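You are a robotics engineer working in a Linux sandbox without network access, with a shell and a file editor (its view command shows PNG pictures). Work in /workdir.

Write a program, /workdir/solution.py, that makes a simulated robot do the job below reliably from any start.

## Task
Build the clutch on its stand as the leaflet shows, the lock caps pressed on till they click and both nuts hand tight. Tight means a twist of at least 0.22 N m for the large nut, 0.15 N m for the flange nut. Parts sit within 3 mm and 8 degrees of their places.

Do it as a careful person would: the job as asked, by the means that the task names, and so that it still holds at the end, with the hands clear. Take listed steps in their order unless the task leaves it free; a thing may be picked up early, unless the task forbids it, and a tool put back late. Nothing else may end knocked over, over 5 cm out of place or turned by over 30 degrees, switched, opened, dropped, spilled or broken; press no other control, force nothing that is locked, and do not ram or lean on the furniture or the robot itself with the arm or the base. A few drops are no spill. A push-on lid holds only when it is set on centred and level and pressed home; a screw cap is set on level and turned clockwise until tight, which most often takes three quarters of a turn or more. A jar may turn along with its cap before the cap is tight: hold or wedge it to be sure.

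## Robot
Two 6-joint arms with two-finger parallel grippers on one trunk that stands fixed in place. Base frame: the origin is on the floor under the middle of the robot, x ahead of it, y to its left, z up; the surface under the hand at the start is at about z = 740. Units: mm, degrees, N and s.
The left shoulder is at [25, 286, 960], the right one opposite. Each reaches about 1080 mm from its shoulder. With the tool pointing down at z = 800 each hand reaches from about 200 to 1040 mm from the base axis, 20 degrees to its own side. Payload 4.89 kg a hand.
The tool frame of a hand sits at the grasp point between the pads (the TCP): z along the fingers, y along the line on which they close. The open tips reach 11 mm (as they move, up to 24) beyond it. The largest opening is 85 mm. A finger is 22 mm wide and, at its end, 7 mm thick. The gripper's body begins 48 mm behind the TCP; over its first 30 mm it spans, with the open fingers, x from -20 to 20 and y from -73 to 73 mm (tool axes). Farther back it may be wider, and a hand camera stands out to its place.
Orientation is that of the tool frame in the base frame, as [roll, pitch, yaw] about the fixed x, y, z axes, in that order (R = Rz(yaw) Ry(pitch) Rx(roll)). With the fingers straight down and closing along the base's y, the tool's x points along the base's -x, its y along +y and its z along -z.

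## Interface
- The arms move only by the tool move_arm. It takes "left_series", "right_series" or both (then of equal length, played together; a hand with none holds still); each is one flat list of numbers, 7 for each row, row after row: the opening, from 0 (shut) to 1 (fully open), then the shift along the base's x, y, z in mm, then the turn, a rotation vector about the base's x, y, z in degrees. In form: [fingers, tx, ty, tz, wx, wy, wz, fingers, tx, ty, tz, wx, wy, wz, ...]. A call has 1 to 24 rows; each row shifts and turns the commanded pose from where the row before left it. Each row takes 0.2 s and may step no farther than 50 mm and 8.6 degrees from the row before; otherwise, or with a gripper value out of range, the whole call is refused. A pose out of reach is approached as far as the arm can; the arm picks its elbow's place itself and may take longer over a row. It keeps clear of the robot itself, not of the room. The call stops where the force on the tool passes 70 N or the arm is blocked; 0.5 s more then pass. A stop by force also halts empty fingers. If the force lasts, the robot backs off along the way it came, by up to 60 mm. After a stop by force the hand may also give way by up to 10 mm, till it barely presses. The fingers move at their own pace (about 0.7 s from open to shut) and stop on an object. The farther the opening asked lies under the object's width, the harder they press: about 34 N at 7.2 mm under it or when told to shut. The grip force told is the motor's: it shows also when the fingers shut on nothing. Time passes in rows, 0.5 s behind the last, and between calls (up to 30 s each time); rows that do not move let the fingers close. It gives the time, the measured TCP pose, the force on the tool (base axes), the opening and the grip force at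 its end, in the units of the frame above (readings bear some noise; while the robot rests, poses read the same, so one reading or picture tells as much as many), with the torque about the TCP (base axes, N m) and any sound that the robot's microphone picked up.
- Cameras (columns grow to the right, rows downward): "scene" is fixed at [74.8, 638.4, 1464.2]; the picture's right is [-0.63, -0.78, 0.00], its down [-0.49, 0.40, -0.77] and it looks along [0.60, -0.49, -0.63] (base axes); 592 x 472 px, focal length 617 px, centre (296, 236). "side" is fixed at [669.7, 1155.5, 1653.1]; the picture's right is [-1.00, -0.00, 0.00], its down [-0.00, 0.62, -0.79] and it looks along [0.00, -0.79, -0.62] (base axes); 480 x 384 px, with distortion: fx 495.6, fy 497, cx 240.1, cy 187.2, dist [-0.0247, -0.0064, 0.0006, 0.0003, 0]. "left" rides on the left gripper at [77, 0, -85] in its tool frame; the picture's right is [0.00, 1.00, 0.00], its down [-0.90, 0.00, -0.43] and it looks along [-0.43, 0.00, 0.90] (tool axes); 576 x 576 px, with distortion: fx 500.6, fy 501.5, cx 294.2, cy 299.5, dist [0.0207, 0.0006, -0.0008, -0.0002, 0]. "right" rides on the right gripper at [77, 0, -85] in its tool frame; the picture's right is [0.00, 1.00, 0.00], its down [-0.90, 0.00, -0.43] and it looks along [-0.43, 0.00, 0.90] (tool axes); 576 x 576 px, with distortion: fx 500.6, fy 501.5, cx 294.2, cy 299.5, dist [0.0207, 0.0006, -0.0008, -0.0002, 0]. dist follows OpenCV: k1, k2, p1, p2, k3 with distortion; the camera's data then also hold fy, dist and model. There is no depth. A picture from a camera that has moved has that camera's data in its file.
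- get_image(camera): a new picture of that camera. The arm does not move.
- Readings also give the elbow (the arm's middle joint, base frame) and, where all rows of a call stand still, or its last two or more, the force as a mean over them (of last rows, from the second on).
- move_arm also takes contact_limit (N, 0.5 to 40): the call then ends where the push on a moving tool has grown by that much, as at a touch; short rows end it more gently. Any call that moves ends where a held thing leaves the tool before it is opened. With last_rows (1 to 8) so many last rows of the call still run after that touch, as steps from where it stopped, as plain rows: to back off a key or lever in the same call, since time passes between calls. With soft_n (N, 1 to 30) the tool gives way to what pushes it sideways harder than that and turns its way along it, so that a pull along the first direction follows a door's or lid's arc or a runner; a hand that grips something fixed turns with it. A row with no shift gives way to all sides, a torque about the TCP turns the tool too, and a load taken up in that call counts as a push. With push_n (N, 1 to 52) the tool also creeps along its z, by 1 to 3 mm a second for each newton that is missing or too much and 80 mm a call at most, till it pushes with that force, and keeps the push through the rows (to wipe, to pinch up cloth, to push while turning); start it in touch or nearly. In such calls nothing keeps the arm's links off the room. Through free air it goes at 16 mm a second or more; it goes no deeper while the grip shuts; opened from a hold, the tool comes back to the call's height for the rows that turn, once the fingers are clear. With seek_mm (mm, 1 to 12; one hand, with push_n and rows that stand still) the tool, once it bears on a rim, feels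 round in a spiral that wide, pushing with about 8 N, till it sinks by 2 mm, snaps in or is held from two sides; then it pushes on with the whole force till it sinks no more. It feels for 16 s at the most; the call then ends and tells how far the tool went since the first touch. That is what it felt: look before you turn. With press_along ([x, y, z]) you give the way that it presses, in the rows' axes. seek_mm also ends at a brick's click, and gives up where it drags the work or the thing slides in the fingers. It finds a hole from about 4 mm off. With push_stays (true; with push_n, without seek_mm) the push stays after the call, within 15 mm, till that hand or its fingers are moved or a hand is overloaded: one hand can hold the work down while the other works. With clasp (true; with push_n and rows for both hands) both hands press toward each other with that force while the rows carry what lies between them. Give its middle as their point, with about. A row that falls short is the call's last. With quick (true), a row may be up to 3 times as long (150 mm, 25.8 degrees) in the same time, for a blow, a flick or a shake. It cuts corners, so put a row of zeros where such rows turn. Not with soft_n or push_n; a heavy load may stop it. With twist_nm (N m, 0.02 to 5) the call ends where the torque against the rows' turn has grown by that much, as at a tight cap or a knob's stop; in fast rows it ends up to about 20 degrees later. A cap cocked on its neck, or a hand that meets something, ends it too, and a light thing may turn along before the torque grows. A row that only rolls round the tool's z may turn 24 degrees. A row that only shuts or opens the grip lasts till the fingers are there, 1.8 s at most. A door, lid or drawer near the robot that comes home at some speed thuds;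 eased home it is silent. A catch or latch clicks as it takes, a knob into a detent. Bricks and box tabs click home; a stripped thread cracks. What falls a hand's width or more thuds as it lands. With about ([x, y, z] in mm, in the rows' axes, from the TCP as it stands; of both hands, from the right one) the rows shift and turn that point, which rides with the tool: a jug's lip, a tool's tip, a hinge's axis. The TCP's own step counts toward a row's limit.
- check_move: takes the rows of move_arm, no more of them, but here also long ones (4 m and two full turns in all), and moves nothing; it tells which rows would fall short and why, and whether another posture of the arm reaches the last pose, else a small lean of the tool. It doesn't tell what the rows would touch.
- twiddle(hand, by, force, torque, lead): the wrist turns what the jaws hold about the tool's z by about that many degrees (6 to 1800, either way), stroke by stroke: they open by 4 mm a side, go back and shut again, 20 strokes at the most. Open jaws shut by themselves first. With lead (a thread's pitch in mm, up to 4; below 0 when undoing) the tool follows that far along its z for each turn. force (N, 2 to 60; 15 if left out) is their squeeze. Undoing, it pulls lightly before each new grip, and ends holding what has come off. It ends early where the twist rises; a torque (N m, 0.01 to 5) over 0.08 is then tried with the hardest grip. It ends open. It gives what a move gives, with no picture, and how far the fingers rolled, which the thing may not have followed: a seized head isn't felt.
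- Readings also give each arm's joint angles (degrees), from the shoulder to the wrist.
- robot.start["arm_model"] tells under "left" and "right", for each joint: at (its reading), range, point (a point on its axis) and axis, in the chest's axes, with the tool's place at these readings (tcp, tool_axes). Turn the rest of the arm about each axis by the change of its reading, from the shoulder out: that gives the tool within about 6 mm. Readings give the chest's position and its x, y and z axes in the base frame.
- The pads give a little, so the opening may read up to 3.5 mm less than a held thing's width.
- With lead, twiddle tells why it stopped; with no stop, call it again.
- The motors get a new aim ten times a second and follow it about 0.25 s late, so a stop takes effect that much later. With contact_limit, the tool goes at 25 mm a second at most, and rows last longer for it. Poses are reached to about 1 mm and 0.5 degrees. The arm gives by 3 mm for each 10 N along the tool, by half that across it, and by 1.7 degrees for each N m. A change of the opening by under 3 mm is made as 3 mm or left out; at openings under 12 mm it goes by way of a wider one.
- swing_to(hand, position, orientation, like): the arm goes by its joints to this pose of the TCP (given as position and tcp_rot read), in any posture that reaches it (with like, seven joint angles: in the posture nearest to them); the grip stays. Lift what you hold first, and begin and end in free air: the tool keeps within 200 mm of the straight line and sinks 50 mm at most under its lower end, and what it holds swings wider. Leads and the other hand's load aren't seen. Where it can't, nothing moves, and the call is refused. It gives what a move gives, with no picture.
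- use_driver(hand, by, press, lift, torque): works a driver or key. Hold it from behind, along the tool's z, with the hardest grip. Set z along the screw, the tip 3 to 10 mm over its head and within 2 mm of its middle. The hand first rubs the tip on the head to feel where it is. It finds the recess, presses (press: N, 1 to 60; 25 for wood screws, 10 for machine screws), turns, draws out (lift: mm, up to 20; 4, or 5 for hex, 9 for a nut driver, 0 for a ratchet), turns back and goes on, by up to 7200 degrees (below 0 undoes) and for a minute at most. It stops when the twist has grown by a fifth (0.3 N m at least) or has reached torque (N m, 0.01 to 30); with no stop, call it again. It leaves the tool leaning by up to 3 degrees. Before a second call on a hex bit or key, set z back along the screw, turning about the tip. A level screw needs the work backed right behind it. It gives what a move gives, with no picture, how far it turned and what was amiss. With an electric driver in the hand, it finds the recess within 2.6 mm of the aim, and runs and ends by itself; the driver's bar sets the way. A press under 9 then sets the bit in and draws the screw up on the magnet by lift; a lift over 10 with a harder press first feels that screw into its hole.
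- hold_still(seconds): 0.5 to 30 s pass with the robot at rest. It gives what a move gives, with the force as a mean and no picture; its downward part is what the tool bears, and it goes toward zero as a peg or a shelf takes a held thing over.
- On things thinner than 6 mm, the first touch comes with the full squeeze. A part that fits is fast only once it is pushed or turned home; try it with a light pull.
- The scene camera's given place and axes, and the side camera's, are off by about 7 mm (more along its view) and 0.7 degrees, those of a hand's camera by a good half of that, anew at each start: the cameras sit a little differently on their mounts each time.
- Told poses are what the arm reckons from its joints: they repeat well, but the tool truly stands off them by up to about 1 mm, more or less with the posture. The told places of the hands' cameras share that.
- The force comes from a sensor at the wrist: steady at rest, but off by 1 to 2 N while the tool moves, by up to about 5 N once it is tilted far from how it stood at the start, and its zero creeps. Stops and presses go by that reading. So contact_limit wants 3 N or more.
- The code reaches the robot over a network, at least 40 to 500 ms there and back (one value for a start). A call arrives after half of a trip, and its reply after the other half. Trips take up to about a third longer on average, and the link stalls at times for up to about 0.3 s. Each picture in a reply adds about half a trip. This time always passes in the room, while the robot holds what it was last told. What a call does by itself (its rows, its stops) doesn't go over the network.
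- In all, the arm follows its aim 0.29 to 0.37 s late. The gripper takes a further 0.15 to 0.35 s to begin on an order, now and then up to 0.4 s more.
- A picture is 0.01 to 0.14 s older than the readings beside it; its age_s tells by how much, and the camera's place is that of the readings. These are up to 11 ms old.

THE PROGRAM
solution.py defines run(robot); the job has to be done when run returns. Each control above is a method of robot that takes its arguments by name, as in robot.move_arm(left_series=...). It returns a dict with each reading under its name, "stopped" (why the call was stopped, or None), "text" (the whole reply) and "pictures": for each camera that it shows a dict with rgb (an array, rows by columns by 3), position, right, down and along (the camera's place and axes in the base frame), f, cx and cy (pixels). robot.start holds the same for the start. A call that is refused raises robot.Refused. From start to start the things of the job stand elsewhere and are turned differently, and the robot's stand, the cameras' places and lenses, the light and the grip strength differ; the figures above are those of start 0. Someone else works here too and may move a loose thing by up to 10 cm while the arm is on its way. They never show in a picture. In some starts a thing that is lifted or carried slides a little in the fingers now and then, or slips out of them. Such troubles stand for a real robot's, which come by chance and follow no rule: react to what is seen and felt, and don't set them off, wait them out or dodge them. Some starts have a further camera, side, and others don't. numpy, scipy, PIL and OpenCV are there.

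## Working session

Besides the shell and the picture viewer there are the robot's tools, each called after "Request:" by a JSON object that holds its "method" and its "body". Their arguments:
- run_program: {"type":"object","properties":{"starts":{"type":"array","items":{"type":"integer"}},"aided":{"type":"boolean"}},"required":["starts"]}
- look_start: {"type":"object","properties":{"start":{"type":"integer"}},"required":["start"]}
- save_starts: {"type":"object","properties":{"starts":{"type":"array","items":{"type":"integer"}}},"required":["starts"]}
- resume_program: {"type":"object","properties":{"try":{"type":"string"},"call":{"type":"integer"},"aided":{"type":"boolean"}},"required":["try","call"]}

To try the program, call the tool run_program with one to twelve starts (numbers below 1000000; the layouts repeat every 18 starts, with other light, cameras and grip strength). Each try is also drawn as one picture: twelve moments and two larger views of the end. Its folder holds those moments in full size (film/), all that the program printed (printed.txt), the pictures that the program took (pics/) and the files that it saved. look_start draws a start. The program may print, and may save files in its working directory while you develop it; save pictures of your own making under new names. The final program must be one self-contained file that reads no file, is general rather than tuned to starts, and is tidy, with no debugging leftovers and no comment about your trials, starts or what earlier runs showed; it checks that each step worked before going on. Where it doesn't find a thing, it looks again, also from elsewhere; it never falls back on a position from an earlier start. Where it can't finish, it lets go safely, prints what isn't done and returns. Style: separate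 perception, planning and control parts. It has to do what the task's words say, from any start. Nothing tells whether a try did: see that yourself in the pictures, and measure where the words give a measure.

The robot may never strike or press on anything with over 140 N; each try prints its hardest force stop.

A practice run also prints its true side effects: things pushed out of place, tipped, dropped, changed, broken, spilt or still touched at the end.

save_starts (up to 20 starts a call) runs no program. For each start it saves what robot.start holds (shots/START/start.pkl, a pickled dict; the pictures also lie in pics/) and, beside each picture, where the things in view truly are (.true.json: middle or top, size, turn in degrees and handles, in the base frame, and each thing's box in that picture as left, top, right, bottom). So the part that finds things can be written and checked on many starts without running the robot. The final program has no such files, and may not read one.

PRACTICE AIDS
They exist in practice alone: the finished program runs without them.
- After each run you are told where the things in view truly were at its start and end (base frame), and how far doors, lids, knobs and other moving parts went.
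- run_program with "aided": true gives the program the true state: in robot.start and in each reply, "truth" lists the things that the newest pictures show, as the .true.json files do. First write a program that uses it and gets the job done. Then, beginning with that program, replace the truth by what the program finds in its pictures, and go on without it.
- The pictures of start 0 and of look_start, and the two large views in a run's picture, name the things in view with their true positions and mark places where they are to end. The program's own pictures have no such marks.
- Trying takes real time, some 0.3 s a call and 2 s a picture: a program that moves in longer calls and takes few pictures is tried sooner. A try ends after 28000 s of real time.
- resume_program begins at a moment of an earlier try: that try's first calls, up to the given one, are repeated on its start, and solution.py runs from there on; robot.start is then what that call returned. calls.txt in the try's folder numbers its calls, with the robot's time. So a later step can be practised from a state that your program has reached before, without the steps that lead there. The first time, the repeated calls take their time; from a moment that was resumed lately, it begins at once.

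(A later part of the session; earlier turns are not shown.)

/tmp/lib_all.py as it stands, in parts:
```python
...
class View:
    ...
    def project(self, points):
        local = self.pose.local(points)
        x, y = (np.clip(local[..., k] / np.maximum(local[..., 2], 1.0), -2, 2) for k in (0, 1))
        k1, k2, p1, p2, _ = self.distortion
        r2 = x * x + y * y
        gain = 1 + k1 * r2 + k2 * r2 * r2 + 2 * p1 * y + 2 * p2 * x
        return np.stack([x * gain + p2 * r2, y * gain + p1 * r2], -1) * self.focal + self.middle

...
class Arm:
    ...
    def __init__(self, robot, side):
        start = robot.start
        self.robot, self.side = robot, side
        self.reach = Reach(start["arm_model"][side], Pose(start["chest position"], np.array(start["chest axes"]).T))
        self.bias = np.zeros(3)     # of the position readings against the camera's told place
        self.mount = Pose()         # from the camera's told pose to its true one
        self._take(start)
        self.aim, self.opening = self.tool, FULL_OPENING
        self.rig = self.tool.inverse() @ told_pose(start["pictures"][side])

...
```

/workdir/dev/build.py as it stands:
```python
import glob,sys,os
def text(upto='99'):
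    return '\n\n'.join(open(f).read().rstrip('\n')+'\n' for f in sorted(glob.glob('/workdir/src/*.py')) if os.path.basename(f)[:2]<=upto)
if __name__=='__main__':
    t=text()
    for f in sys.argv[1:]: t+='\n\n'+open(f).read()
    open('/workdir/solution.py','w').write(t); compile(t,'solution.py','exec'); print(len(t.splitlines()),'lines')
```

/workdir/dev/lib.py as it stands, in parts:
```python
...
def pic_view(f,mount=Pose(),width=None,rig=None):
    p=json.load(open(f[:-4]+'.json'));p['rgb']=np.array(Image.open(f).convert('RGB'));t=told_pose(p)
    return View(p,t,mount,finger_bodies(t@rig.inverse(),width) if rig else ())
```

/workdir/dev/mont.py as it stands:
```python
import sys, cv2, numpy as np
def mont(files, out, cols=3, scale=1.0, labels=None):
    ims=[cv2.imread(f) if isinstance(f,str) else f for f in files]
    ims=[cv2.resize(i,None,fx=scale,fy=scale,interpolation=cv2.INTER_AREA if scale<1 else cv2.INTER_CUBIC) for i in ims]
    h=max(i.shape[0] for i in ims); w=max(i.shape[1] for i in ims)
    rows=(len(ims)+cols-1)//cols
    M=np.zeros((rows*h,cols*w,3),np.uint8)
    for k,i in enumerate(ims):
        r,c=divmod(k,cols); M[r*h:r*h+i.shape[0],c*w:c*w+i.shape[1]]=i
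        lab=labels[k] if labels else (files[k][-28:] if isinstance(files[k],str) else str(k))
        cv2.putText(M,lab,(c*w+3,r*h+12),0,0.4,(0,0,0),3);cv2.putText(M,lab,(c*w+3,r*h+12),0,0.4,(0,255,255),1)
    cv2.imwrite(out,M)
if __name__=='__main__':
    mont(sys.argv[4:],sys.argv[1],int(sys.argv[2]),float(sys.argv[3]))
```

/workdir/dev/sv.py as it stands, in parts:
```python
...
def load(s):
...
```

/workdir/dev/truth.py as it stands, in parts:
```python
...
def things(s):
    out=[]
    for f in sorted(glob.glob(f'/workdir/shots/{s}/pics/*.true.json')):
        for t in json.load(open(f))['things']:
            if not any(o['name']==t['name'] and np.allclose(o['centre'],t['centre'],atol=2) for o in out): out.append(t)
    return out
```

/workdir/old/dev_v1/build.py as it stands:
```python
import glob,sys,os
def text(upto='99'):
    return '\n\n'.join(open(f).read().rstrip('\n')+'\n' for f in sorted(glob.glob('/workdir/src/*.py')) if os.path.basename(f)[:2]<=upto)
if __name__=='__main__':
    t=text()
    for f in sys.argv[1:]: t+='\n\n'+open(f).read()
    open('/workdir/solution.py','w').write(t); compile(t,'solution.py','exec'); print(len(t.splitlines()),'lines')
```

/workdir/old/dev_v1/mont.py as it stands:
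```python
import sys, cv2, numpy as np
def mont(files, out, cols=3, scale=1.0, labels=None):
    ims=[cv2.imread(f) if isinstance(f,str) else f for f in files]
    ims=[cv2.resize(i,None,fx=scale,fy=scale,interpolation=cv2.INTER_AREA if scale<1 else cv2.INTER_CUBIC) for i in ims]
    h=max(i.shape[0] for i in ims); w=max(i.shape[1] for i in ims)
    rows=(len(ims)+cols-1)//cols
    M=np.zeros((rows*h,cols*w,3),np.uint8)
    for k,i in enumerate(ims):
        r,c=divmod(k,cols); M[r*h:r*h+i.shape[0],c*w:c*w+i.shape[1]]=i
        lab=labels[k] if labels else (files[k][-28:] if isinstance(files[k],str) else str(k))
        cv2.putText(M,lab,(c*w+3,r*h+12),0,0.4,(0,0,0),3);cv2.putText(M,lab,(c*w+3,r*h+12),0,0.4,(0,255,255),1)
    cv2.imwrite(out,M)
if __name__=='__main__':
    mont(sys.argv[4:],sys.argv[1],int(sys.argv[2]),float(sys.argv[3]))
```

```bash
cd /workdir; cat dev/ph.py dev/x3.py dev/last.sh; cat dev/x2.py | head -80; ls runs; cat dev/truth.py
```

```text
import pickle,os,time
np.set_printoptions(precision=2,suppress=True,linewidth=200)
exec(open('/workdir/dev/draw.py').read())
T0=time.time();NPIC=[0]
def log(*a):
    with open('log.txt','a') as f: print('%4.0f'%(time.time()-T0),*a,file=f)
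def keep(name,view,bodies,others=()):
    NPIC[0]+=1;cv2.imwrite('o%03d_%s.png'%(NPIC[0],name.replace(' ','_')),np.hstack([view.rgb[:,:,::-1],overlay(view,bodies,576,others)]))
    pickle.dump(dict(rgb=view.rgb,pose=(view.pose.p,view.pose.R),fingers=[(f.pose.p,f.pose.R) for f in view.fingers],bodies=[(b.kind,b.pose.p,b.pose.R) for b in bodies],others=[(b.kind,b.pose.p,b.pose.R) for b in others]),open('o%03d_%s.pkl'%(NPIC[0],name.replace(' ','_')),'wb'))
def st(a):
    r=a.reply;extra={k:v for k,v in r.items() if not k.startswith(('left','right','chest','stopped in')) and k not in('text','clock','truth','pictures','stopped')}
    return 'z %.1f F %s T %s w %.1f %s %s'%(a.tool.p[2],a.force,a.torque,a.width,(r['stopped'] or '')[:90],extra or '')
def look_pose(a,point,yaw,d,lean=(0,0,0)):
    R=hand_turn(yaw,lean);return Pose(point-R@(a.camera@(Z*d)),R)
class Ph:
    def __init__(s,robot,state=None):
        if state: robot.start['pictures']=pickle.load(open('/workdir/shots/0/start.pkl','rb'))['pictures']
        s.robot=robot;s.arms={k:Arm(robot,k) for k in('left','right')};s.stand={};s.built=[];s.yaw=0
        if state:
            S=pickle.load(open(state,'rb'))
            for k,a in s.arms.items():
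                bias,m,r,stp=S[k];a.bias=bias;a.mount=Pose(*m);a.rig=Pose(*r);a._take(robot.start);a.aim=a.tool;a.opening=S[k+'o'];s.stand[k]=stp
            s.built=[Body(k,Pose(p,R)) for k,p,R in S['built']];s.yaw=S['yaw']
    def save(s,name):
        S={k:(a.bias,(a.mount.p,a.mount.R),(a.rig.p,a.rig.R),s.stand[k]) for k,a in s.arms.items()};S.update({k+'o':a.opening for k,a in s.arms.items()})
        S['built']=[(b.kind,b.pose.p,b.pose.R) for b in s.built];S['yaw']=s.yaw;pickle.dump(S,open(name+'.pkl','wb'));log('SAVED',name,max(a.reply['clock'] for a in s.arms.values()))
    def frame(s,a): return upright(s.stand[a.side],s.yaw)
    def assembly(s,a): return [Body('stand',s.frame(a))]+[b.at(s.frame(a)@b.pose) for b in s.built]
    def travel(s,a,g,**k):
        up=lambda p:p.moved(Z*max(0,905-p.p[2]))
        if length(flat(g.p-a.aim.p))<40 and min(g.p[2],a.aim.p[2])>825: return a.move(g,rest=2,**k)
        return a.move(up(a.aim),up(g),g,rest=3,**k)
    def park(s,a): s.travel(a,Pose((560,330 if a.side=='left' else -330,1000),hand_turn(0)))
    def calib(s,a):
        p=np.array([687,-1,790.]);vs=[];ts=[]
        for yaw,lean,d,off in((0,(0,20,0),200,(0,40,0)),(0,(0,-20,0),210,(0,-40,0)),(110,(0,0,0),200,(0,0,0)),(40,(0,0,0),280,(60,0,0)),(-40,(0,0,0),280,(-50,0,0)),(-110,(0,0,0),200,(0,0,0))):
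            a.move(look_pose(a,p+off,yaw,d,lean),rest=2);vs.append(a.look());ts.append(a.tool)
        a.learn_rig(ts,vs);a.mount,b=calibrate(vs,Body('stand',Pose((687,-1,740))));s.stand[a.side]=b.pose.p
        log('calib',a.side,a.bias,a.rig.p,a.mount.p,turn_vector(a.mount.R),b.pose.p);s.park(a)
    def measure(s,a,kind,c,yaws,view_yaws=(60,-20),R=np.eye(3)):
        c=np.array(c,float);vs=[]
        for y in view_yaws:
            s.travel(a,look_pose(a,c,y,185),opening=85);vs.append(a.look())
        cs=[slide(Body(kind,upright(c,y)@Pose(R=R)@Pose(-SHAPES[kind].centre)),vs[-1],25) for y in yaws];cs.sort(key=lambda b:-b.score)
        b=max((fit(b,vs,reaches=(16,12,8,6,4,2.5,1.5,1.5)) for b in cs[:4]),key=lambda b:b.score);log('measured',say(b));keep('see_'+kind,vs[-1],[b])
        if b.score<.45:
            cs=[slide(Body(kind,upright(c,y)@Pose(R=R)@Pose(-SHAPES[kind].centre)),vs[-1],90) for y in yaws];cs.sort(key=lambda b:-b.score)
            b=max((fit(b,vs,reaches=(16,12,8,6,4,2.5,1.5,1.5)) for b in cs[:4]),key=lambda b:b.score);log('again',say(b));keep('see_'+kind,vs[-1],[b])
            assert b.score>.45
        return b
    def pick(s,a,b,at,yaw,width,gap=10,lean=(0,0,0),squeeze=99):
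        "at: tip point in part frame"
        g=b.pose@Pose(at,yaw if np.ndim(yaw) else hand_turn(yaw,lean))@Pose(-Z*tip_reach(width))
        s.travel(a,g.moved(-g.axis*50),opening=width+gap);a.move(g.moved(-g.axis*16),speed=100);a.move(g,contact_limit=8);log('at grasp',a.tool.p-g.p,st(a))
        v=a.look();c=fit(b,[v],belief=Belief(b.pose,(2,2,.2),(2,2,5)));log('before grip',say(c),'moved',(c.centre-b.centre)@a.tool.R);keep('pre_'+b.kind,v,[c])
        before=a.tool;a.grip(max(0,width-squeeze));log('gripped',st(a));v=a.look();tool=v.told@a.rig.inverse()
        c=fit(b,[v],belief=Belief(b.pose,(2,2,.2),(2,2,5)));log('in grip',say(c),'moved',(c.centre-b.centre)@tool.R);keep('grip_'+b.kind,v,[c])
        s.held=Body(b.kind,tool.inverse()@c.pose);a.shift(Z*30,speed=80);log('lifted',st(a))
    def inhand(s,a,others=()):
        v=a.look();tool=v.told@a.rig.inverse();b=s.held.at(tool@s.held.pose);big=b.shape.radius>20
        c=fit(b,[v],belief=Belief(b.pose,(2,2,2 if big else .2),(5,5,5),tool.R),reaches=(10,6,4,2.5,1.5) if big else (4,2.5,1.5));keep('hand_'+b.kind,v,[c])
        log('in hand',say(c),'moved',(c.centre-b.centre)@tool.R,turn_vector(c.pose.R@b.pose.R.T)@tool.R)
        A=s.assembly(a);f=fit(A[0],[v],A[1:]+[c],Belief(A[0].pose,(3,3,.05),(.01,.01,.01)));log('   stand off',f.pose.p-A[0].pose.p,round(f.score,2))
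        s.held=Body(b.kind,tool.inverse()@c.pose)
    def tool_for(s,a,seat,yaw=None):
        t=seat@s.held.pose.inverse()
        if yaw is not None: t=t.turned(Z*(yaw-yaw_and_lean(t)[0]),seat.p)
        return t
    def lower(s,a,seat,hover,stop,yaw=None,limit=6,fast=None):
        seat=s.frame(a)@seat
        s.travel(a,s.tool_for(a,seat,yaw).moved(Z*hover));s.inhand(a);t=s.tool_for(a,seat,yaw);a.move(t.moved(Z*(hover-2)),*([t.moved(Z*fast)] if fast else []),rest=1,speed=60);log('hover err',(a.tool@s.held.pose).p-seat.p,st(a))
        a.move(t.moved(Z*stop),contact_limit=limit,speed=15);e=(a.tool@s.held.pose).p-seat.p;log('lowered',e,st(a));return e
    def release(s,a,gap=5):
        a.grip(a.width+gap);log('released',st(a));a.shift(Z*60,speed=100)
    def check(s,a,kind,seat,yaws=None,add=True):
        b=Body(kind,s.frame(a)@seat);vs=[];y0=yaw_and_lean(a.aim)[0];A=s.assembly(a)
        for y in yaws or (y0,y0-70*np.sign(a.reach.posture(a.aim).roll)):
            p=look_pose(a,b.centre,y,180);p.p[2]=max(p.p[2],880);s.travel(a,p,opening=85);vs.append(a.look())
        c=max((fit(b.at(b.pose.moved(Z*h)),vs,A) for h in(0,4,8)),key=lambda b:b.score);keep('chk_'+kind,vs[0],[c],A);keep('chk_'+kind,vs[1],[c],A)
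        log('CHECK',say(c),'off',c.centre-b.centre,turn_vector(c.pose.R@b.pose.R.T))
        if add: s.built.append(Body(kind,seat))
        return c
    def roll(s,a,by,**k):
        n=int(np.ceil(abs(by)/k.pop('step',15)));a._take(s.robot.move_arm(**{a.side+'_series':[a.opening/85,0,0,0,*map(float,-a.aim.axis*by/n)]*n},**k))
        a.aim=a.tool if k else a.aim.turned(-a.aim.axis*by,a.aim.p)
    def refind(s,a):
        vs=[];A=s.assembly(a)
        for y in (50,-50):
            s.travel(a,look_pose(a,A[0].centre,y,200),opening=85);vs.append(a.look())
        f=fit(A[0],vs,A[1:],Belief(A[0].pose,(9,9,.3),(.01,.01,.01)),reaches=(12,8,6,4,2.5,1.5));d=f.pose.p-A[0].pose.p
        p=max((fit(A[1].at(A[1].pose.moved(d).turned(Z*y,f.pose.p)),vs,[f]) for y in range(-60,60,5)),key=lambda b:b.score)
        log('refind',a.side,d,say(p),'plate at',p.pose.p-f.pose.p);s.stand[a.side]=f.pose.p;s.yaw=p.pose.yaw
        s.built[0].pose=s.frame(a).inverse()@upright(p.pose.p,p.pose.yaw)
def run(robot):
    s=Ph(robot,'/workdir/runs/017_start0/spring2.pkl');L,R=s.arms['left'],s.arms['right'];P=s.built[0].pose
    s.park(R)
    b=s.measure(L,'ring',(641,469,753),range(0,120,10));seat=P@upright(Z*19,43)
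    at=min((60,180,300),key=lambda t:-(b.pose@polar(50,t))[2]);yaw=min((at+90,at-90),key=lambda y:abs(wrap(y+b.pose.yaw)))
    s.pick(L,b,polar(51.75,at,3.5),yaw,1.5,gap=12)
    seat=min((seat@upright(Z*0,t) for t in THIRDS),key=lambda t:abs(L.reach.posture(s.tool_for(L,s.frame(L)@t)).roll))
    s.lower(L,seat,20,-1);s.release(L,8);s.check(L,'ring',seat);s.park(L);s.save('ring')
    for k,(third,c) in enumerate(((0,(659,-403,753)),(120,(550,-177,753)),(240,(868,-313,744)))):
      try:
        b=s.measure(R,'cap',c,[0]);b=b.at(Pose(b.centre-4*Z))
        s.pick(R,b,(0,0,3),90 if k<2 else 0,12,gap=8)
        y=wrap(43+third+90,180)
        seat=P@Pose(polar(43.5,43+third,21));e=s.lower(R,seat,20,4,yaw=y,limit=6)
        if k==0:
            for f in(5,12,20,30):
                R.move(rest=6,push_n=f);log('push',f,(R.tool@s.held.pose).p-(s.frame(R)@seat).p,st(R))
            log(R.reply['text'][-500:]);s.inhand(R);s.release(R,3.5);s.check(R,'cap',seat)
        else:
            s.release(R,3.5);s.check(R,'cap',seat,add=False)
            g=Pose((s.frame(R)@seat).p+Z*(8+tip_reach(0)),hand_turn(y));s.travel(R,g.moved(Z*30),opening=0);R.move(g.moved(Z*10))
            for f in((4,8,12,16,20,25,32) if k==1 else (32,)):
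                R.move(rest=6,push_n=f);log('push',f,R.tool.p-g.p,st(R))
            R.shift(Z*50);s.check(R,'cap',seat)
      except AssertionError: log('no cap')
    s.park(R);s.save('caps')
    b=s.measure(L,'spacer',(653,130,747),[0]);b=b.at(Pose(b.centre-7*Z));seat=Pose(Z*47.3)
    s.pick(L,b,(0,0,6),0,20);s.lower(L,seat,56,8,yaw=0);s.release(L,3.5);s.check(L,'spacer',seat);s.save('spacer')
    b=s.measure(L,'drum',(807,406,771),range(0,60,10));seat=upright(Z*30,b.pose.yaw)
    s.pick(L,b,(0,0,35.5),-b.pose.yaw,26);s.lower(L,seat,70,-3,fast=38);s.release(L,8);c=s.check(L,'drum',seat);s.save('drum')
    top=c.pose.p[2]+44.5-s.stand['left'][2]
    b=s.measure(L,'washer',(600,280,761.5),[0]);b=b.at(Pose(b.centre-1.5*Z));seat=Pose(Z*top)
    s.pick(L,b,(0,0,-1.5),0,26);s.lower(L,seat,30,3,yaw=0);s.release(L,5);s.check(L,'washer',seat);s.save('washer')
    b=s.measure(L,'flange nut',(619,227,755),range(0,60,10));seat=upright(Z*(top+3),b.pose.yaw)
    s.pick(L,b,(0,0,3.5),0,18.8);e=s.lower(L,seat,26,0,yaw=125);s.save('flange_on')
    for k in range(9):
        s.roll(L,-300,step=15,push_n=5,twist_nm=.3);log('stroke',(L.tool@s.held.pose).p-(s.frame(L)@seat).p,yaw_and_lean(L.tool),st(L),'T',L.torque)
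        if L.reply['stopped']: log(L.reply['text'][-400:]);break
        L.grip(28);L.aim=L.tool;s.roll(L,300,step=23);L.grip(0)
    s.release(L,8);s.check(L,'flange nut',upright(Z*(top+3),yaw_and_lean(L.tool)[0]));s.park(L)
cd /workdir; d=$(ls -d runs/* | tail -1); echo $d; tail -1 $d/calls.txt; grep -v "^left\|^right\|^chest" $d/log.txt | sed 's/ T \[[^]]*\] w/ w/; s/stopped in row.*; the c/STOP/; s/stopped in row.*asked; the/STOP/; s/  */ /g' | cut -c1-220; python3 dev/mont.py view/a.png 3 0.5 $(ls $d/o*hand*.png $(ls $d/o*chk*.png | sed -n '1~2p')); date
def run(robot):
    s=Ph(robot,'/workdir/runs/015_start0/nut.pkl');L,R=s.arms['left'],s.arms['right']
    g=Pose(s.stand['left']+Z*(42+tip_reach(39)),hand_turn(64.7));L.move(g.moved(Z*50),opening=48);L.move(g,speed=60)
    for k in range(3):
        L._take(robot.twiddle(hand='left',by=1200,force=25,torque=.4,lead=1.5));log('twiddle',st(L),L.reply['text'][:300],'...',L.reply['text'][-400:],L.tool.p,yaw_and_lean(L.tool))
        if L.tool.p[2]<s.stand['left'][2]+61.5 or L.reply['stopped']: break
    L.aim=L.tool;L.opening=48;L.shift(Z*70);s.built.pop();s.check(L,'large nut',upright(Z*37.6,yaw_and_lean(L.tool)[0]));s.park(L);s.refind(R);s.save('nut')
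    P=s.built[0].pose
    for third,c,off in((0,(717,-233,755),0),(120,(711,-435,746),0),(240,(581,-130,746),3)):
        b=s.measure(R,'damper',c,[0]);b=b.at(Pose(b.centre-6*Z))
        s.pick(R,b,(0,off,4),-90,12,squeeze=4.5)
        seat=P@Pose(polar(43.1,third,3));s.lower(R,seat,24,-2,yaw=wrap(third-30,180)+30,limit=8);s.release(R);s.check(R,'damper',seat)
    s.save('dampers')
    for third,c,y in((0,(610,-263,762),-126),(120,(801,-409,762),53),(240,(865,-162,760),56)):
        b=s.measure(R,'shoe',c,range(0,360,10))
        seat=P@upright(Z*3,82.5+third)
        yaw=max((-90,90),key=lambda y:-max(abs(R.reach.posture(p@Pose((39,0,33),hand_turn(y))).roll) for p in(b.pose,s.frame(R)@seat)))
        s.pick(R,b,(39.3,0,9),yaw,31.4)
        s.lower(R,seat,36,8.5);s.release(R,3.5);s.check(R,'shoe',seat)
    s.save('shoes')
    b=s.measure(R,'spring',(580,-351,753),[173,83,38,128]);seat=P@upright(polar(25.4,142.5,24.1),142.5+90)
    s.pick(R,b,(0,0,-3.7),-90,46,squeeze=4)
    s.lower(R,seat,18,-1);s.release(R);s.check(R,'spring',seat);s.save('spring1')
    b=s.measure(R,'spring',(869,-277,747),[29]);seat=P@upright(polar(25.4,262.5,24.1),262.5+90)
    s.pick(R,b,(2,0,-3.5),0,9.4)
    s.lower(R,seat.turned(seat.R[:,0]*9,seat.p),18,0);s.release(R,3.5);s.check(R,'spring',seat);s.save('spring2')
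002_start0
003_start0
004_start0
005_start0
006_start0
006_start1
006_start2
007_start10
007_start11
007_start12
007_start13
007_start14
007_start3
007_start4
007_start5
007_start6
007_start7
007_start8
007_start9
008_start15
008_start16
008_start17
009_start18
010_start18
012_start0
013_start0
014_start0
015_start0
016_start0
017_start0
018_start0
019_start0
020_start0
import json,glob,numpy as np
def things(s):
    out=[]
    for f in sorted(glob.glob(f'/workdir/shots/{s}/pics/*.true.json')):
        for t in json.load(open(f))['things']:
            if not any(o['name']==t['name'] and np.allclose(o['centre'],t['centre'],atol=2) for o in out): out.append(t)
    return out
```

View /workdir/start0/pics/000_scene.png

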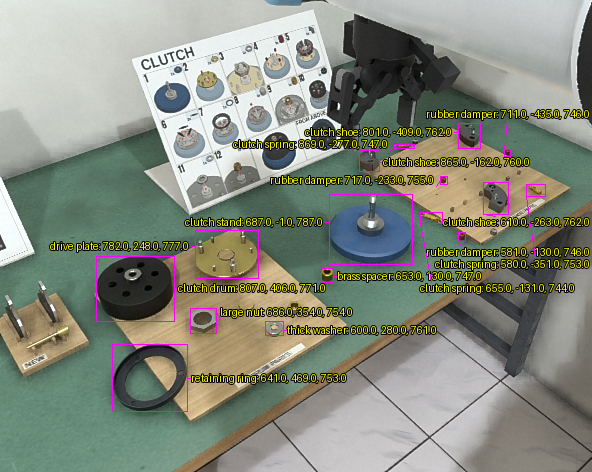

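```bash
cd /workdir; for d in runs/007_*; do echo $d $(stat -c %y $d/pics/$(ls $d/pics | head -1) | cut -c12-19) $(stat -c %y $d/calls.txt | cut -c12-19); done | sort -k3 | head -12; grep -v "^left\|^right\|^chest" runs/020_start0/log.txt | tail -14 | cut -c1-260; cd dev; python3 - <<'E'
from truth import *
import collections
H=collections.defaultdict(list)
for s in range(36):
    for t in things(s):
        H[t['name']].append((t['centre'][2],t['size'][2]))
for k,v in H.items():
    v=np.array(v);print(k,len(v),v[:,0].min(),v[:,0].max(),v[:,1].max())
E
```

```text
runs/007_start10 00:00:00 00:00:00
runs/007_start11 00:00:00 00:00:00
runs/007_start12 00:00:00 00:00:00
runs/007_start13 00:00:00 00:00:00
runs/007_start14 00:00:00 00:00:00
runs/007_start3 00:00:00 00:00:00
runs/007_start4 00:00:00 00:00:00
runs/007_start5 00:00:00 00:00:00
runs/007_start6 00:00:00 00:00:00
runs/007_start7 00:00:00 00:00:00
runs/007_start8 00:00:00 00:00:00
runs/007_start9 00:00:00 00:00:00
 703 hover err [-0.91 -0.42 24.01] z 875.2 F [-0.4  0.  -0.1] T [ 0.01 -0.11  0.  ] w 18.7  
 713 lowered [-0.19  0.25  8.91] z 860.1 F [0.5 0.8 0.8] T [-0.04 -0.03  0.02] w 18.7 stopped in row 8 (left hand): the force on the tool changed by as much as was asked; the c 
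 713 SAVED flange_on 899.2
 760 stroke [-0.41 -0.29  7.81] (np.float64(-175.0), array([ 0.1 ,  0.01, -0.  ])) z 859.0 F [1.3 2.3 5.3] T [ 0.04 -0.02  0.02] w 18.7   T [ 0.04 -0.02  0.02]
 831 stroke [-0.2  -0.19  5.81] (np.float64(-174.9), array([-0.1 , -0.01,  0.  ])) z 857.0 F [1.3 2.3 4.4] T [0.   0.06 0.02] w 18.7   T [0.   0.06 0.02]
 910 stroke [-0.05 -0.2   4.51] (np.float64(-174.69991273349308), array([-0.11,  0.09,  0.  ])) z 855.7 F [0.3 2.5 3.6] T [ 0.13 -0.21  0.03] w 18.7   T [ 0.13 -0.21  0.03]
 970 stroke [ 0.2  -0.14  3.21] (np.float64(-174.8), array([-0.2 , -0.02,  0.  ])) z 854.4 F [-0.1  2.2  3.6] T [ 0.1  -0.14  0.02] w 19.1   T [ 0.1  -0.14  0.02]
1021 stroke [ 0.09 -0.05  2.01] (np.float64(-174.6), array([ 0.,  0., -0.])) z 853.2 F [1.6 4.2 4.7] T [ 0.02 -0.2   0.04] w 18.7   T [ 0.02 -0.2   0.04]
1083 stroke [ 0.15 -0.09  0.71] (np.float64(-174.6000872665069), array([-0.09, -0.11,  0.  ])) z 851.9 F [0.8 3.6 4.8] T [ 0.22 -0.25  0.02] w 19.1   T [ 0.22 -0.25  0.02]
1143 stroke [-0.45 -0.46 -0.39] (np.float64(-174.20000000000002), array([-0.01,  0.1 ,  0.  ])) z 850.8 F [-0.2  0.   1.1] T [-0.12 -0.05 -0.03] w 19.1 stopped in row 20 (left hand): the torque grew by the amount asked; the commanded pose is   T [-0.12 -0.05 -
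1143  85.0
stopped in row 20 (left hand): the torque grew by the amount asked; the commanded pose is now the measured one
1152 released z 850.8 F [-0.3  0.2  0.6] T [-0.02 -0.08  0.01] w 27.3  
1161 CHECK flange nut c(688.40 -1.26 830.58) yaw -173.0 tilt 1.3 s 0.80 off [0.03 0.03 0.92] [-1.24 -0.33  0.24]
clutch stand 36 787.0 787.0 94.0
drive plate 36 777.0 777.0 28.0
clutch drum 36 768.0 771.0 45.0
retaining ring 36 752.0 754.0 10.0
brass spacer 36 747.0 756.0 14.0
thick washer 36 761.0 761.0 3.0
clutch shoe 108 753.0 762.0 27.0
rubber damper 105 746.0 755.0 12.0
clutch spring 108 744.0 756.0 9.0
large nut 36 752.0 754.0 10.0
flange nut 3 755.0 755.0 13.0
```

```bash
cd /workdir; grep -h "twiddle\|refind" runs/01[5-7]_start0/log.txt | cut -c1-420 | head -8; grep -h "in hand\|stand off\|in grip" runs/017_start0/log.txt runs/020_start0/log.txt | sed 's/c([^)]*)//; s/  */ /g' | cut -c1-120 | head -48
```

```text
  77 twiddle z 804.2 F [-0.2 -0.1  0.8] T [ 0.03 -0.03  0.  ] w 85.0  {'fingers rolled': 960.0, 'strokes': 6} clock: 234.0
 122 twiddle z 811.9 F [-1.  -0.4  2.9] T [-0.01 -0.08  0.  ] w 85.4 the force on the tool changed by as much as was asked; the commanded pose is now the measu {'fingers rolled': 180.0, 'strokes': 2} clock: 269.9
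 144 refind right [ 0.    0.02 -0.15] plate c(687.81 -1.74 787.92) yaw 0.9 tilt 0.2 s 0.72 plate at [ 0.31 -0.14 34.01]
 162 in grip damper yaw 0.0 tilt 0.6 s 0.64 moved [-0.93 0.09 -0.01]
 171 in hand damper yaw 89.8 tilt 0.5 s 0.67 moved [-0.01 0. 0. ] [ 0.53 -0.36 -0. ]
 171 stand off [0.01 0.27 0. ] 0.68
 204 in grip damper yaw -0.0 tilt 0.1 s 0.66 moved [-0.94 0.08 -0.02]
 213 in hand damper yaw 29.6 tilt 1.2 s 0.65 moved [0.02 0.01 0. ] [0.43 0.85 0. ]
 213 stand off [ 0.01 -0.23 0. ] 0.71
 244 in grip damper yaw -0.0 tilt 0.2 s 0.49 moved [-0.78 0.16 -0.01]
 254 in hand damper yaw 150.0 tilt 0.3 s 0.63 moved [ 0.11 -0.12 0.01] [ 0.17 0.33 -0.03]
 254 stand off [ 0.16 -0.37 0. ] 0.72
 285 in grip shoe yaw -126.4 tilt 0.5 s 0.77 moved [-0.39 0.13 0. ]
 296 in hand shoe yaw 83.8 tilt 0.5 s 0.80 moved [ 0.71 -0.04 -0.82] [ 0.35 0.36 -0.11]
 296 stand off [-0.12 -0.05 0. ] 0.69
 328 in grip shoe yaw 51.6 tilt 0.2 s 0.80 moved [-0.02 0.31 -0.07]
 338 in hand shoe yaw -156.9 tilt 0.3 s 0.75 moved [ 0.06 -0.02 -0.15] [-0.06 0.05 -0.03]
 338 stand off [-0.01 -0.43 0. ] 0.7
 370 in grip shoe yaw 55.0 tilt 13.1 s 0.81 moved [-0.75 0.61 0.26]
 375 in hand shoe yaw 54.9 tilt 12.7 s 0.80 moved [ 0.24 0.01 -0.26] [0.14 0.07 0.07]
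 375 stand off [0. 0. 0.] 0.0
 411 in grip spring yaw 171.9 tilt 6.0 s 0.49 moved [0.15 0.4 0.01]
 421 in hand spring yaw -125.2 tilt 5.1 s 0.61 moved [-0.73 0.53 -1.06] [ 3.08 -4.15 -1.5 ]
 421 stand off [-0.23 -0.46 0. ] 0.71
 454 in grip spring yaw 28.3 tilt 10.7 s 0.71 moved [-0.05 0.16 -0.01]
 460 in hand spring yaw -6.5 tilt 12.9 s 0.73 moved [ 0.23 -0.08 0.29] [-3.53 0.77 -0.17]
 460 stand off [ 0.23 -0.17 0.01] 0.7
 25 in grip ring yaw -3.1 tilt 8.7 s 0.74 moved [-1.02 -0.62 0.06]
 35 in hand ring yaw -76.1 tilt 1.4 s 0.75 moved [-0.24 0.14 2.12] [ 1.32 -0.18 0.03]
 36 stand off [-0.24 -0.27 0. ] 0.75
 79 in grip cap yaw -0.0 tilt 0.4 s 0.65 moved [0.23 0.48 0.01]
 93 in hand cap yaw -136.6 tilt 0.5 s 0.65 moved [-0.04 0.04 0.01] [ 0.41 -0.27 0.01]
 93 stand off [ 0.04 -0.1 -0. ] 0.7
 145 in hand cap yaw -136.6 tilt 0.3 s 0.69 moved [-0.01 -0.06 0.01] [ 0.66 0.07 -0.02]
 145 stand off [ 0.13 -0.34 0. ] 0.74
 206 in grip cap yaw 0.0 tilt 0.3 s 0.59 moved [-0.06 0.08 0.01]
 214 in hand cap yaw -16.7 tilt 0.0 s 0.64 moved [-0.03 -0.04 0.01] [-0.05 0.23 -0.02]
 214 stand off [ 0.01 -0.25 0.01] 0.74
 424 in grip cap yaw 0.0 tilt 0.4 s 0.67 moved [-0.35 0.66 0.01]
 431 in hand cap yaw 13.2 tilt 0.5 s 0.64 moved [-0.02 0.09 0.01] [ 0.76 -0.05 -0.01]
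 431 stand off [0.17 0.05 0. ] 0.71
 516 in grip spacer yaw -2.4 tilt 1.0 s 0.68 moved [-0.02 -0.17 0.02]
 523 in hand spacer yaw -3.2 tilt 0.8 s 0.68 moved [-0. 0.04 0.03] [0.64 0.19 0.77]
 524 stand off [ 0.14 -0.09 0. ] 0.75
 567 in grip drum yaw 14.2 tilt 0.3 s 0.76 moved [-0.06 -0.23 0.25]
 576 in hand drum yaw 15.2 tilt 0.1 s 0.77 moved [-0.11 -0.01 0.23] [-0.06 -0.11 0.07]
 576 stand off [ 0.22 -0.09 -0. ] 0.8
 634 in grip washer yaw 3.5 tilt 1.4 s 0.74 moved [-0.21 -0.22 0.02]
 642 in hand washer yaw 0.5 tilt 1.0 s 0.73 moved [-0.09 -0.04 0.01] [ 0.04 -1.25 3.11]
 643 stand off [ 0.19 -0.05 0. ] 0.7
 689 in grip flange nut yaw -2.3 tilt 0.5 s 0.75 moved [-0.42 -0.35 -0. ]
```

```bash
cd /workdir; grep -h "damper\|at grasp\|lowered\|hover" runs/017_start0/log.txt | sed 's/  */ /g' | cut -c1-170 | head -26; python3 dev/mont.py view/a.png 2 0.62 $(ls runs/017_start0/o*damper.png | grep -v chk | head -4)
```

```text
 154 measured damper c(717.08 -233.21 754.55) yaw -0.9 tilt 0.5 s 0.76
 159 at grasp [ 0.14 0.32 -0.29] z 776.8 F [ 0. -0.2 0.1] T [0.02 0.01 0.02] w 21.8 
 162 in grip damper c(717.19 -234.14 754.55) yaw 0.0 tilt 0.6 s 0.64 moved [-0.93 0.09 -0.01]
 171 in hand damper c(730.80 -0.55 806.49) yaw 89.8 tilt 0.5 s 0.67 moved [-0.01 0. 0. ] [ 0.53 -0.36 -0. ]
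 173 hover err [-0.08 0.43 21.79] z 826.9 F [ 0.1 -0.4 0.5] T [0.05 0.01 0. ] w 11.3 
 176 lowered [0.62 0.13 8.89] z 814.0 F [ 0.1 0.1 -0.5] T [-0.03 0.01 0. ] w 11.3 stopped in row 7 (right hand): the force on the tool changed by as much as was asked; th
 186 CHECK damper c(730.50 -0.99 783.27) yaw -2.4 tilt 0.2 s 0.76 off [-0.45 0.05 0.45] [ 0.21 -0.1 -3.3 ]
 195 measured damper c(711.95 -435.73 745.40) yaw 4.1 tilt 0.6 s 0.74
 200 at grasp [-0.12 0.03 0.56] z 768.5 F [-0.2 -0.1 0.3] T [ 0.02 -0.01 0.02] w 21.4 
 204 in grip damper c(712.05 -436.67 745.42) yaw -0.0 tilt 0.1 s 0.66 moved [-0.94 0.08 -0.02]
 213 in hand damper c(664.91 34.81 806.82) yaw 29.6 tilt 1.2 s 0.65 moved [0.02 0.01 0. ] [0.43 0.85 0. ]
 215 hover err [-0.22 -0.4 22.15] z 828.2 F [ 0. -0.1 0.4] T [0.01 0.02 0.02] w 11.3 
 218 lowered [-0.43 -0.37 9.75] z 815.8 F [ 0.1 -0.6 1.3] T [-0.02 -0.08 0.02] w 11.3 stopped in row 7 (right hand): the force on the tool changed by as much as was asked
 229 CHECK damper c(664.47 36.00 790.65) yaw -2.3 tilt 18.2 s 0.77 off [-1.23 0.78 7.83] [-12.77 -12.91 -3.19]
 237 measured damper c(580.76 -130.16 745.65) yaw 2.3 tilt 0.2 s 0.69
 241 at grasp [-0.13 0.26 0.4 ] z 768.6 F [-0.1 -0.3 0.3] T [0.05 0. 0.01] w 22.6 
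 244 in grip damper c(580.93 -130.94 745.66) yaw -0.0 tilt 0.2 s 0.49 moved [-0.78 0.16 -0.01]
 254 in hand damper c(666.54 -39.79 806.78) yaw 150.0 tilt 0.3 s 0.63 moved [ 0.11 -0.12 0.01] [ 0.17 0.33 -0.03]
 255 hover err [-0.36 -0.01 22.05] z 827.6 F [-0.3 0.2 0.4] T [-0.04 -0.04 0.01] w 11.7 
 257 lowered [-0.42 0.27 -0.95] z 804.6 F [-0.1 -0.7 3.3] T [ 0.02 -0.02 0. ] w 11.7 
 266 CHECK damper c(666.27 -39.61 782.66) yaw 3.8 tilt 0.4 s 0.75 off [-0.65 -0.19 -0.16] [ 0.38 -0.11 2.85]
 266 SAVED dampers 393.3
 281 at grasp [0.23 0.48 0.43] z 782.5 F [-0.4 -0.1 0.4] T [ 0.01 -0.04 0.02] w 41.3 
 297 hover err [-0.17 0.54 33.5 ] z 843.0 F [-0.1 -0.4 -1.5] T [0.06 0. 0. ] w 31.6 
 301 lowered [-0.43 0.39 18.77] z 828.2 F [-0.6 -0.7 -0.6] T [0.02 0. 0.02] w 31.6 stopped in row 8 (right hand): the force on the tool changed by as much as was asked; t
 324 at grasp [ 0.26 0.26 -0.87] z 781.5 F [-0.5 -0.4 0.5] T [ 0.07 -0.06 0.01] w 41.3 
```

View /workdir/view/a.png

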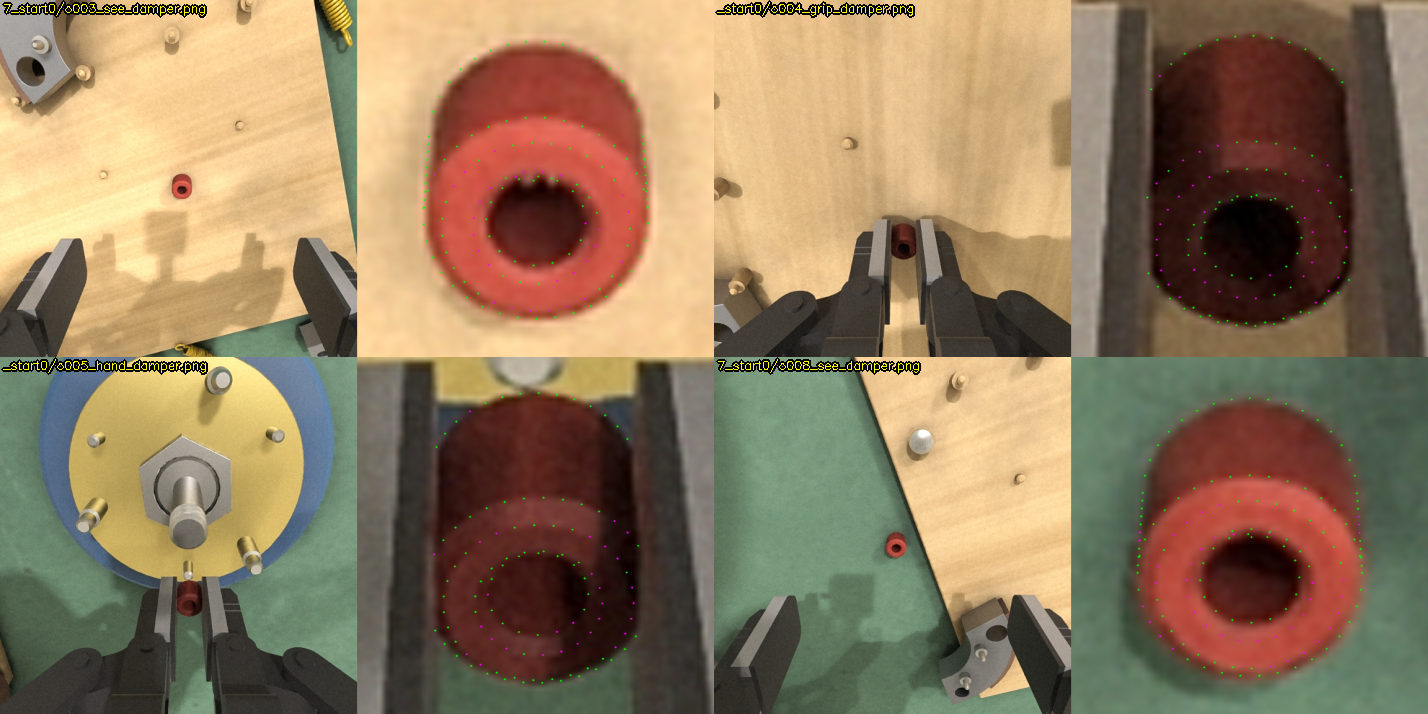

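```bash
cd /workdir/dev; python3 - <<'E'
from lib import *
rows=[]
for s in range(18):
    d=pickle.load(open(f'/workdir/data/scene{s}.pkl','rb'))
    ys=[p[1] for n,p,R,sc in d['loose']]
    print(s,d['stand'],{k:np.round(v[1][:2]) for k,v in d['boards'].items()},round(min(ys)),round(max(ys)),os.path.exists(f'/workdir/shots/{s}/pics/000_side.png'))
mont([cv2.imread(f'/workdir/shots/{s}/pics/000_scene.png') for s in range(1,13)],'/workdir/view/a.png',4,.68)
E
```

```text
0 [688.24  -1.23 740.33] {'left': array([701., 320.]), 'right': array([ 701., -280.])} -438 469 True
1 [577.75 -23.81 739.59] {'left': array([547., 317.]), 'right': array([ 549., -280.])} -430 456 True
2 [548.28 -54.76 739.93] {'left': array([549., 269.]), 'right': array([ 550., -331.])} -473 376 True
3 [788.87 -55.76 740.89] {'left': array([701., 217.]), 'right': array([ 700., -380.])} -515 332 True
4 [621.84  21.6  740.17] {'left': array([567., 320.]), 'right': array([ 549., -279.])} -467 480 True
5 [602.17 -27.23 739.14] {'left': array([660., 273.]), 'right': array([ 649., -328.])} -435 428 True
6 [691.28  37.37 740.49] {'left': array([650., 319.]), 'right': array([ 650., -281.])} -403 461 True
7 [796.02  24.33 738.83] {'left': array([777., 314.]), 'right': array([ 807., -276.])} -439 463 True
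8 [ 606.4  -113.62  739.24] {'left': array([540., 224.]), 'right': array([ 549., -380.])} -530 444 True
9 [669.64  11.07 739.75] {'left': array([643., 307.]), 'right': array([ 661., -286.])} -423 550 True
10 [485.05  20.63 739.46] {'left': array([494., 319.]), 'right': array([ 499., -281.])} -460 427 True
11 [706.43  63.43 740.14] {'left': array([600., 319.]), 'right': array([ 600., -280.])} -419 433 True
12 [651.65 -60.57 740.34] {'left': array([564., 221.]), 'right': array([ 550., -380.])} -570 351 True
13 [731.83 -18.24 740.23] {'left': array([736., 322.]), 'right': array([ 707., -283.])} -482 403 True
14 [808.46  -5.04 739.55] {'left': array([700., 293.]), 'right': array([ 700., -279.])} -429 430 True
15 [579.6    7.88 739.68] {'left': array([626., 267.]), 'right': array([ 600., -332.])} -547 405 True
16 [476.69 -25.49 740.22] {'left': array([521., 335.]), 'right': array([ 500., -279.])} -420 449 True
17 [689.05 -14.58 740.2 ] {'left': array([600., 319.]), 'right': array([ 600., -281.])} -436 414 True
```

View /workdir/view/a.png

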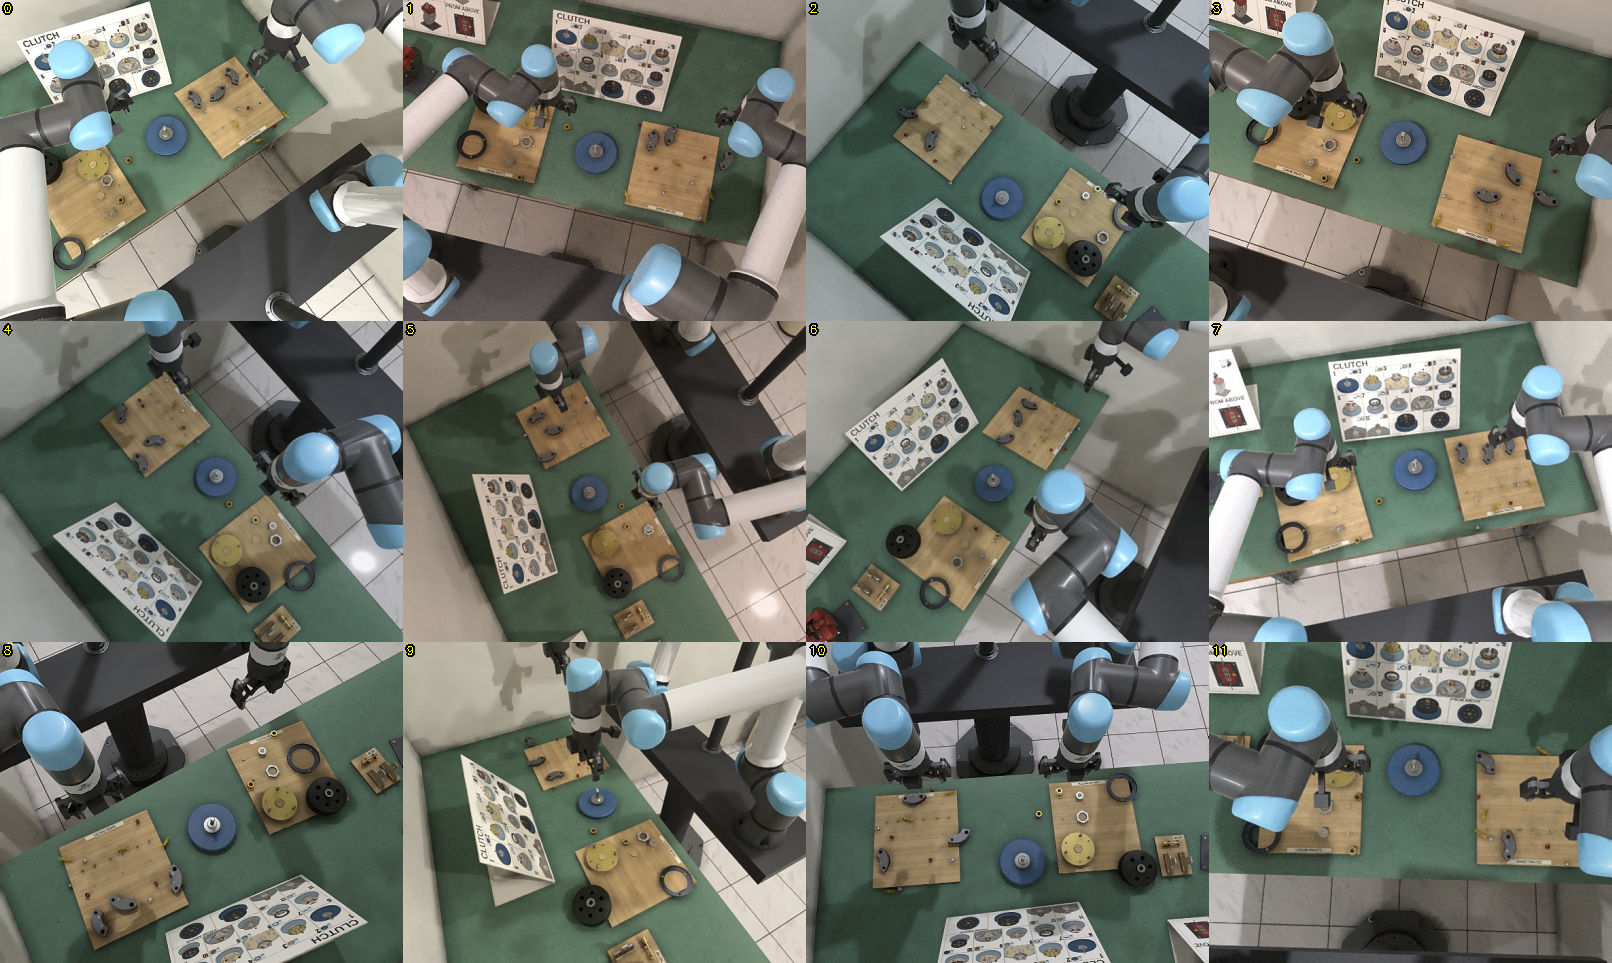

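```bash
cd /workdir/dev; python3 - <<'E'
from lib import *
st=pickle.load(open('/workdir/shots/15/start.pkl','rb'))
for side in('left','right'):
    m=st['arm_model'][side];print(side,m['at']);print(np.c_[m['point'],m['axis']],m['tcp'])
ims=[]
for s in (15,12,8,3):
    v=pic_view(f'/workdir/shots/{s}/pics/000_scene.png');im=cv2.resize(v.rgb[:,:,::-1],None,fx=1.4,fy=1.4)
    for y in (-600,-700,-800):
        for z,c in((740,(0,255,255)),(0,(255,0,255))):
            a,b=v.project(np.array([[300,y,z],[1000,y,z]]))*1.4;cv2.line(im,tuple(map(int,a)),tuple(map(int,b)),c,1);cv2.putText(im,str(y),tuple(map(int,a)),0,.4,c)
    ims.append(im)
mont(ims,'/workdir/view/a.png',2,1)
E
```

```text
left [16.31, 7.67, 0.0, 92.63, 100.36, 89.96, 16.32]
[[ 60.   420.     0.     0.     0.    -1.  ]
 [ 21.3  287.5    0.     0.28   0.96   0.  ]
 [ 21.3  287.5    0.     0.     0.     0.  ]
 [112.5  397.4  421.2    0.28   0.96   0.  ]
 [482.6  289.1  351.1   -0.28  -0.96   0.  ]
 [447.   167.2  351.1    0.96  -0.28   0.  ]
 [543.   139.   251.2   -0.     0.     1.  ]] [543.2, 138.9, 109.1]
right [-3.69, -5.23, 0.0, 102.56, 97.37, 89.97, -3.67]
[[  60.   -420.      0.      0.      0.      1.  ]
 [  68.9  -282.3     0.      0.06    1.      0.  ]
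 [  68.9  -282.3     0.      0.      0.      0.  ]
 [  21.8  -410.5   423.2     0.06    1.      0.  ]
 [ 409.8  -435.6   373.2    -0.06   -1.      0.  ]
 [ 418.   -308.8   373.2    -1.      0.06   -0.  ]
 [ 517.8  -315.2   273.2     0.      0.     -1.  ]] [517.9, -315.1, 131.2]
```

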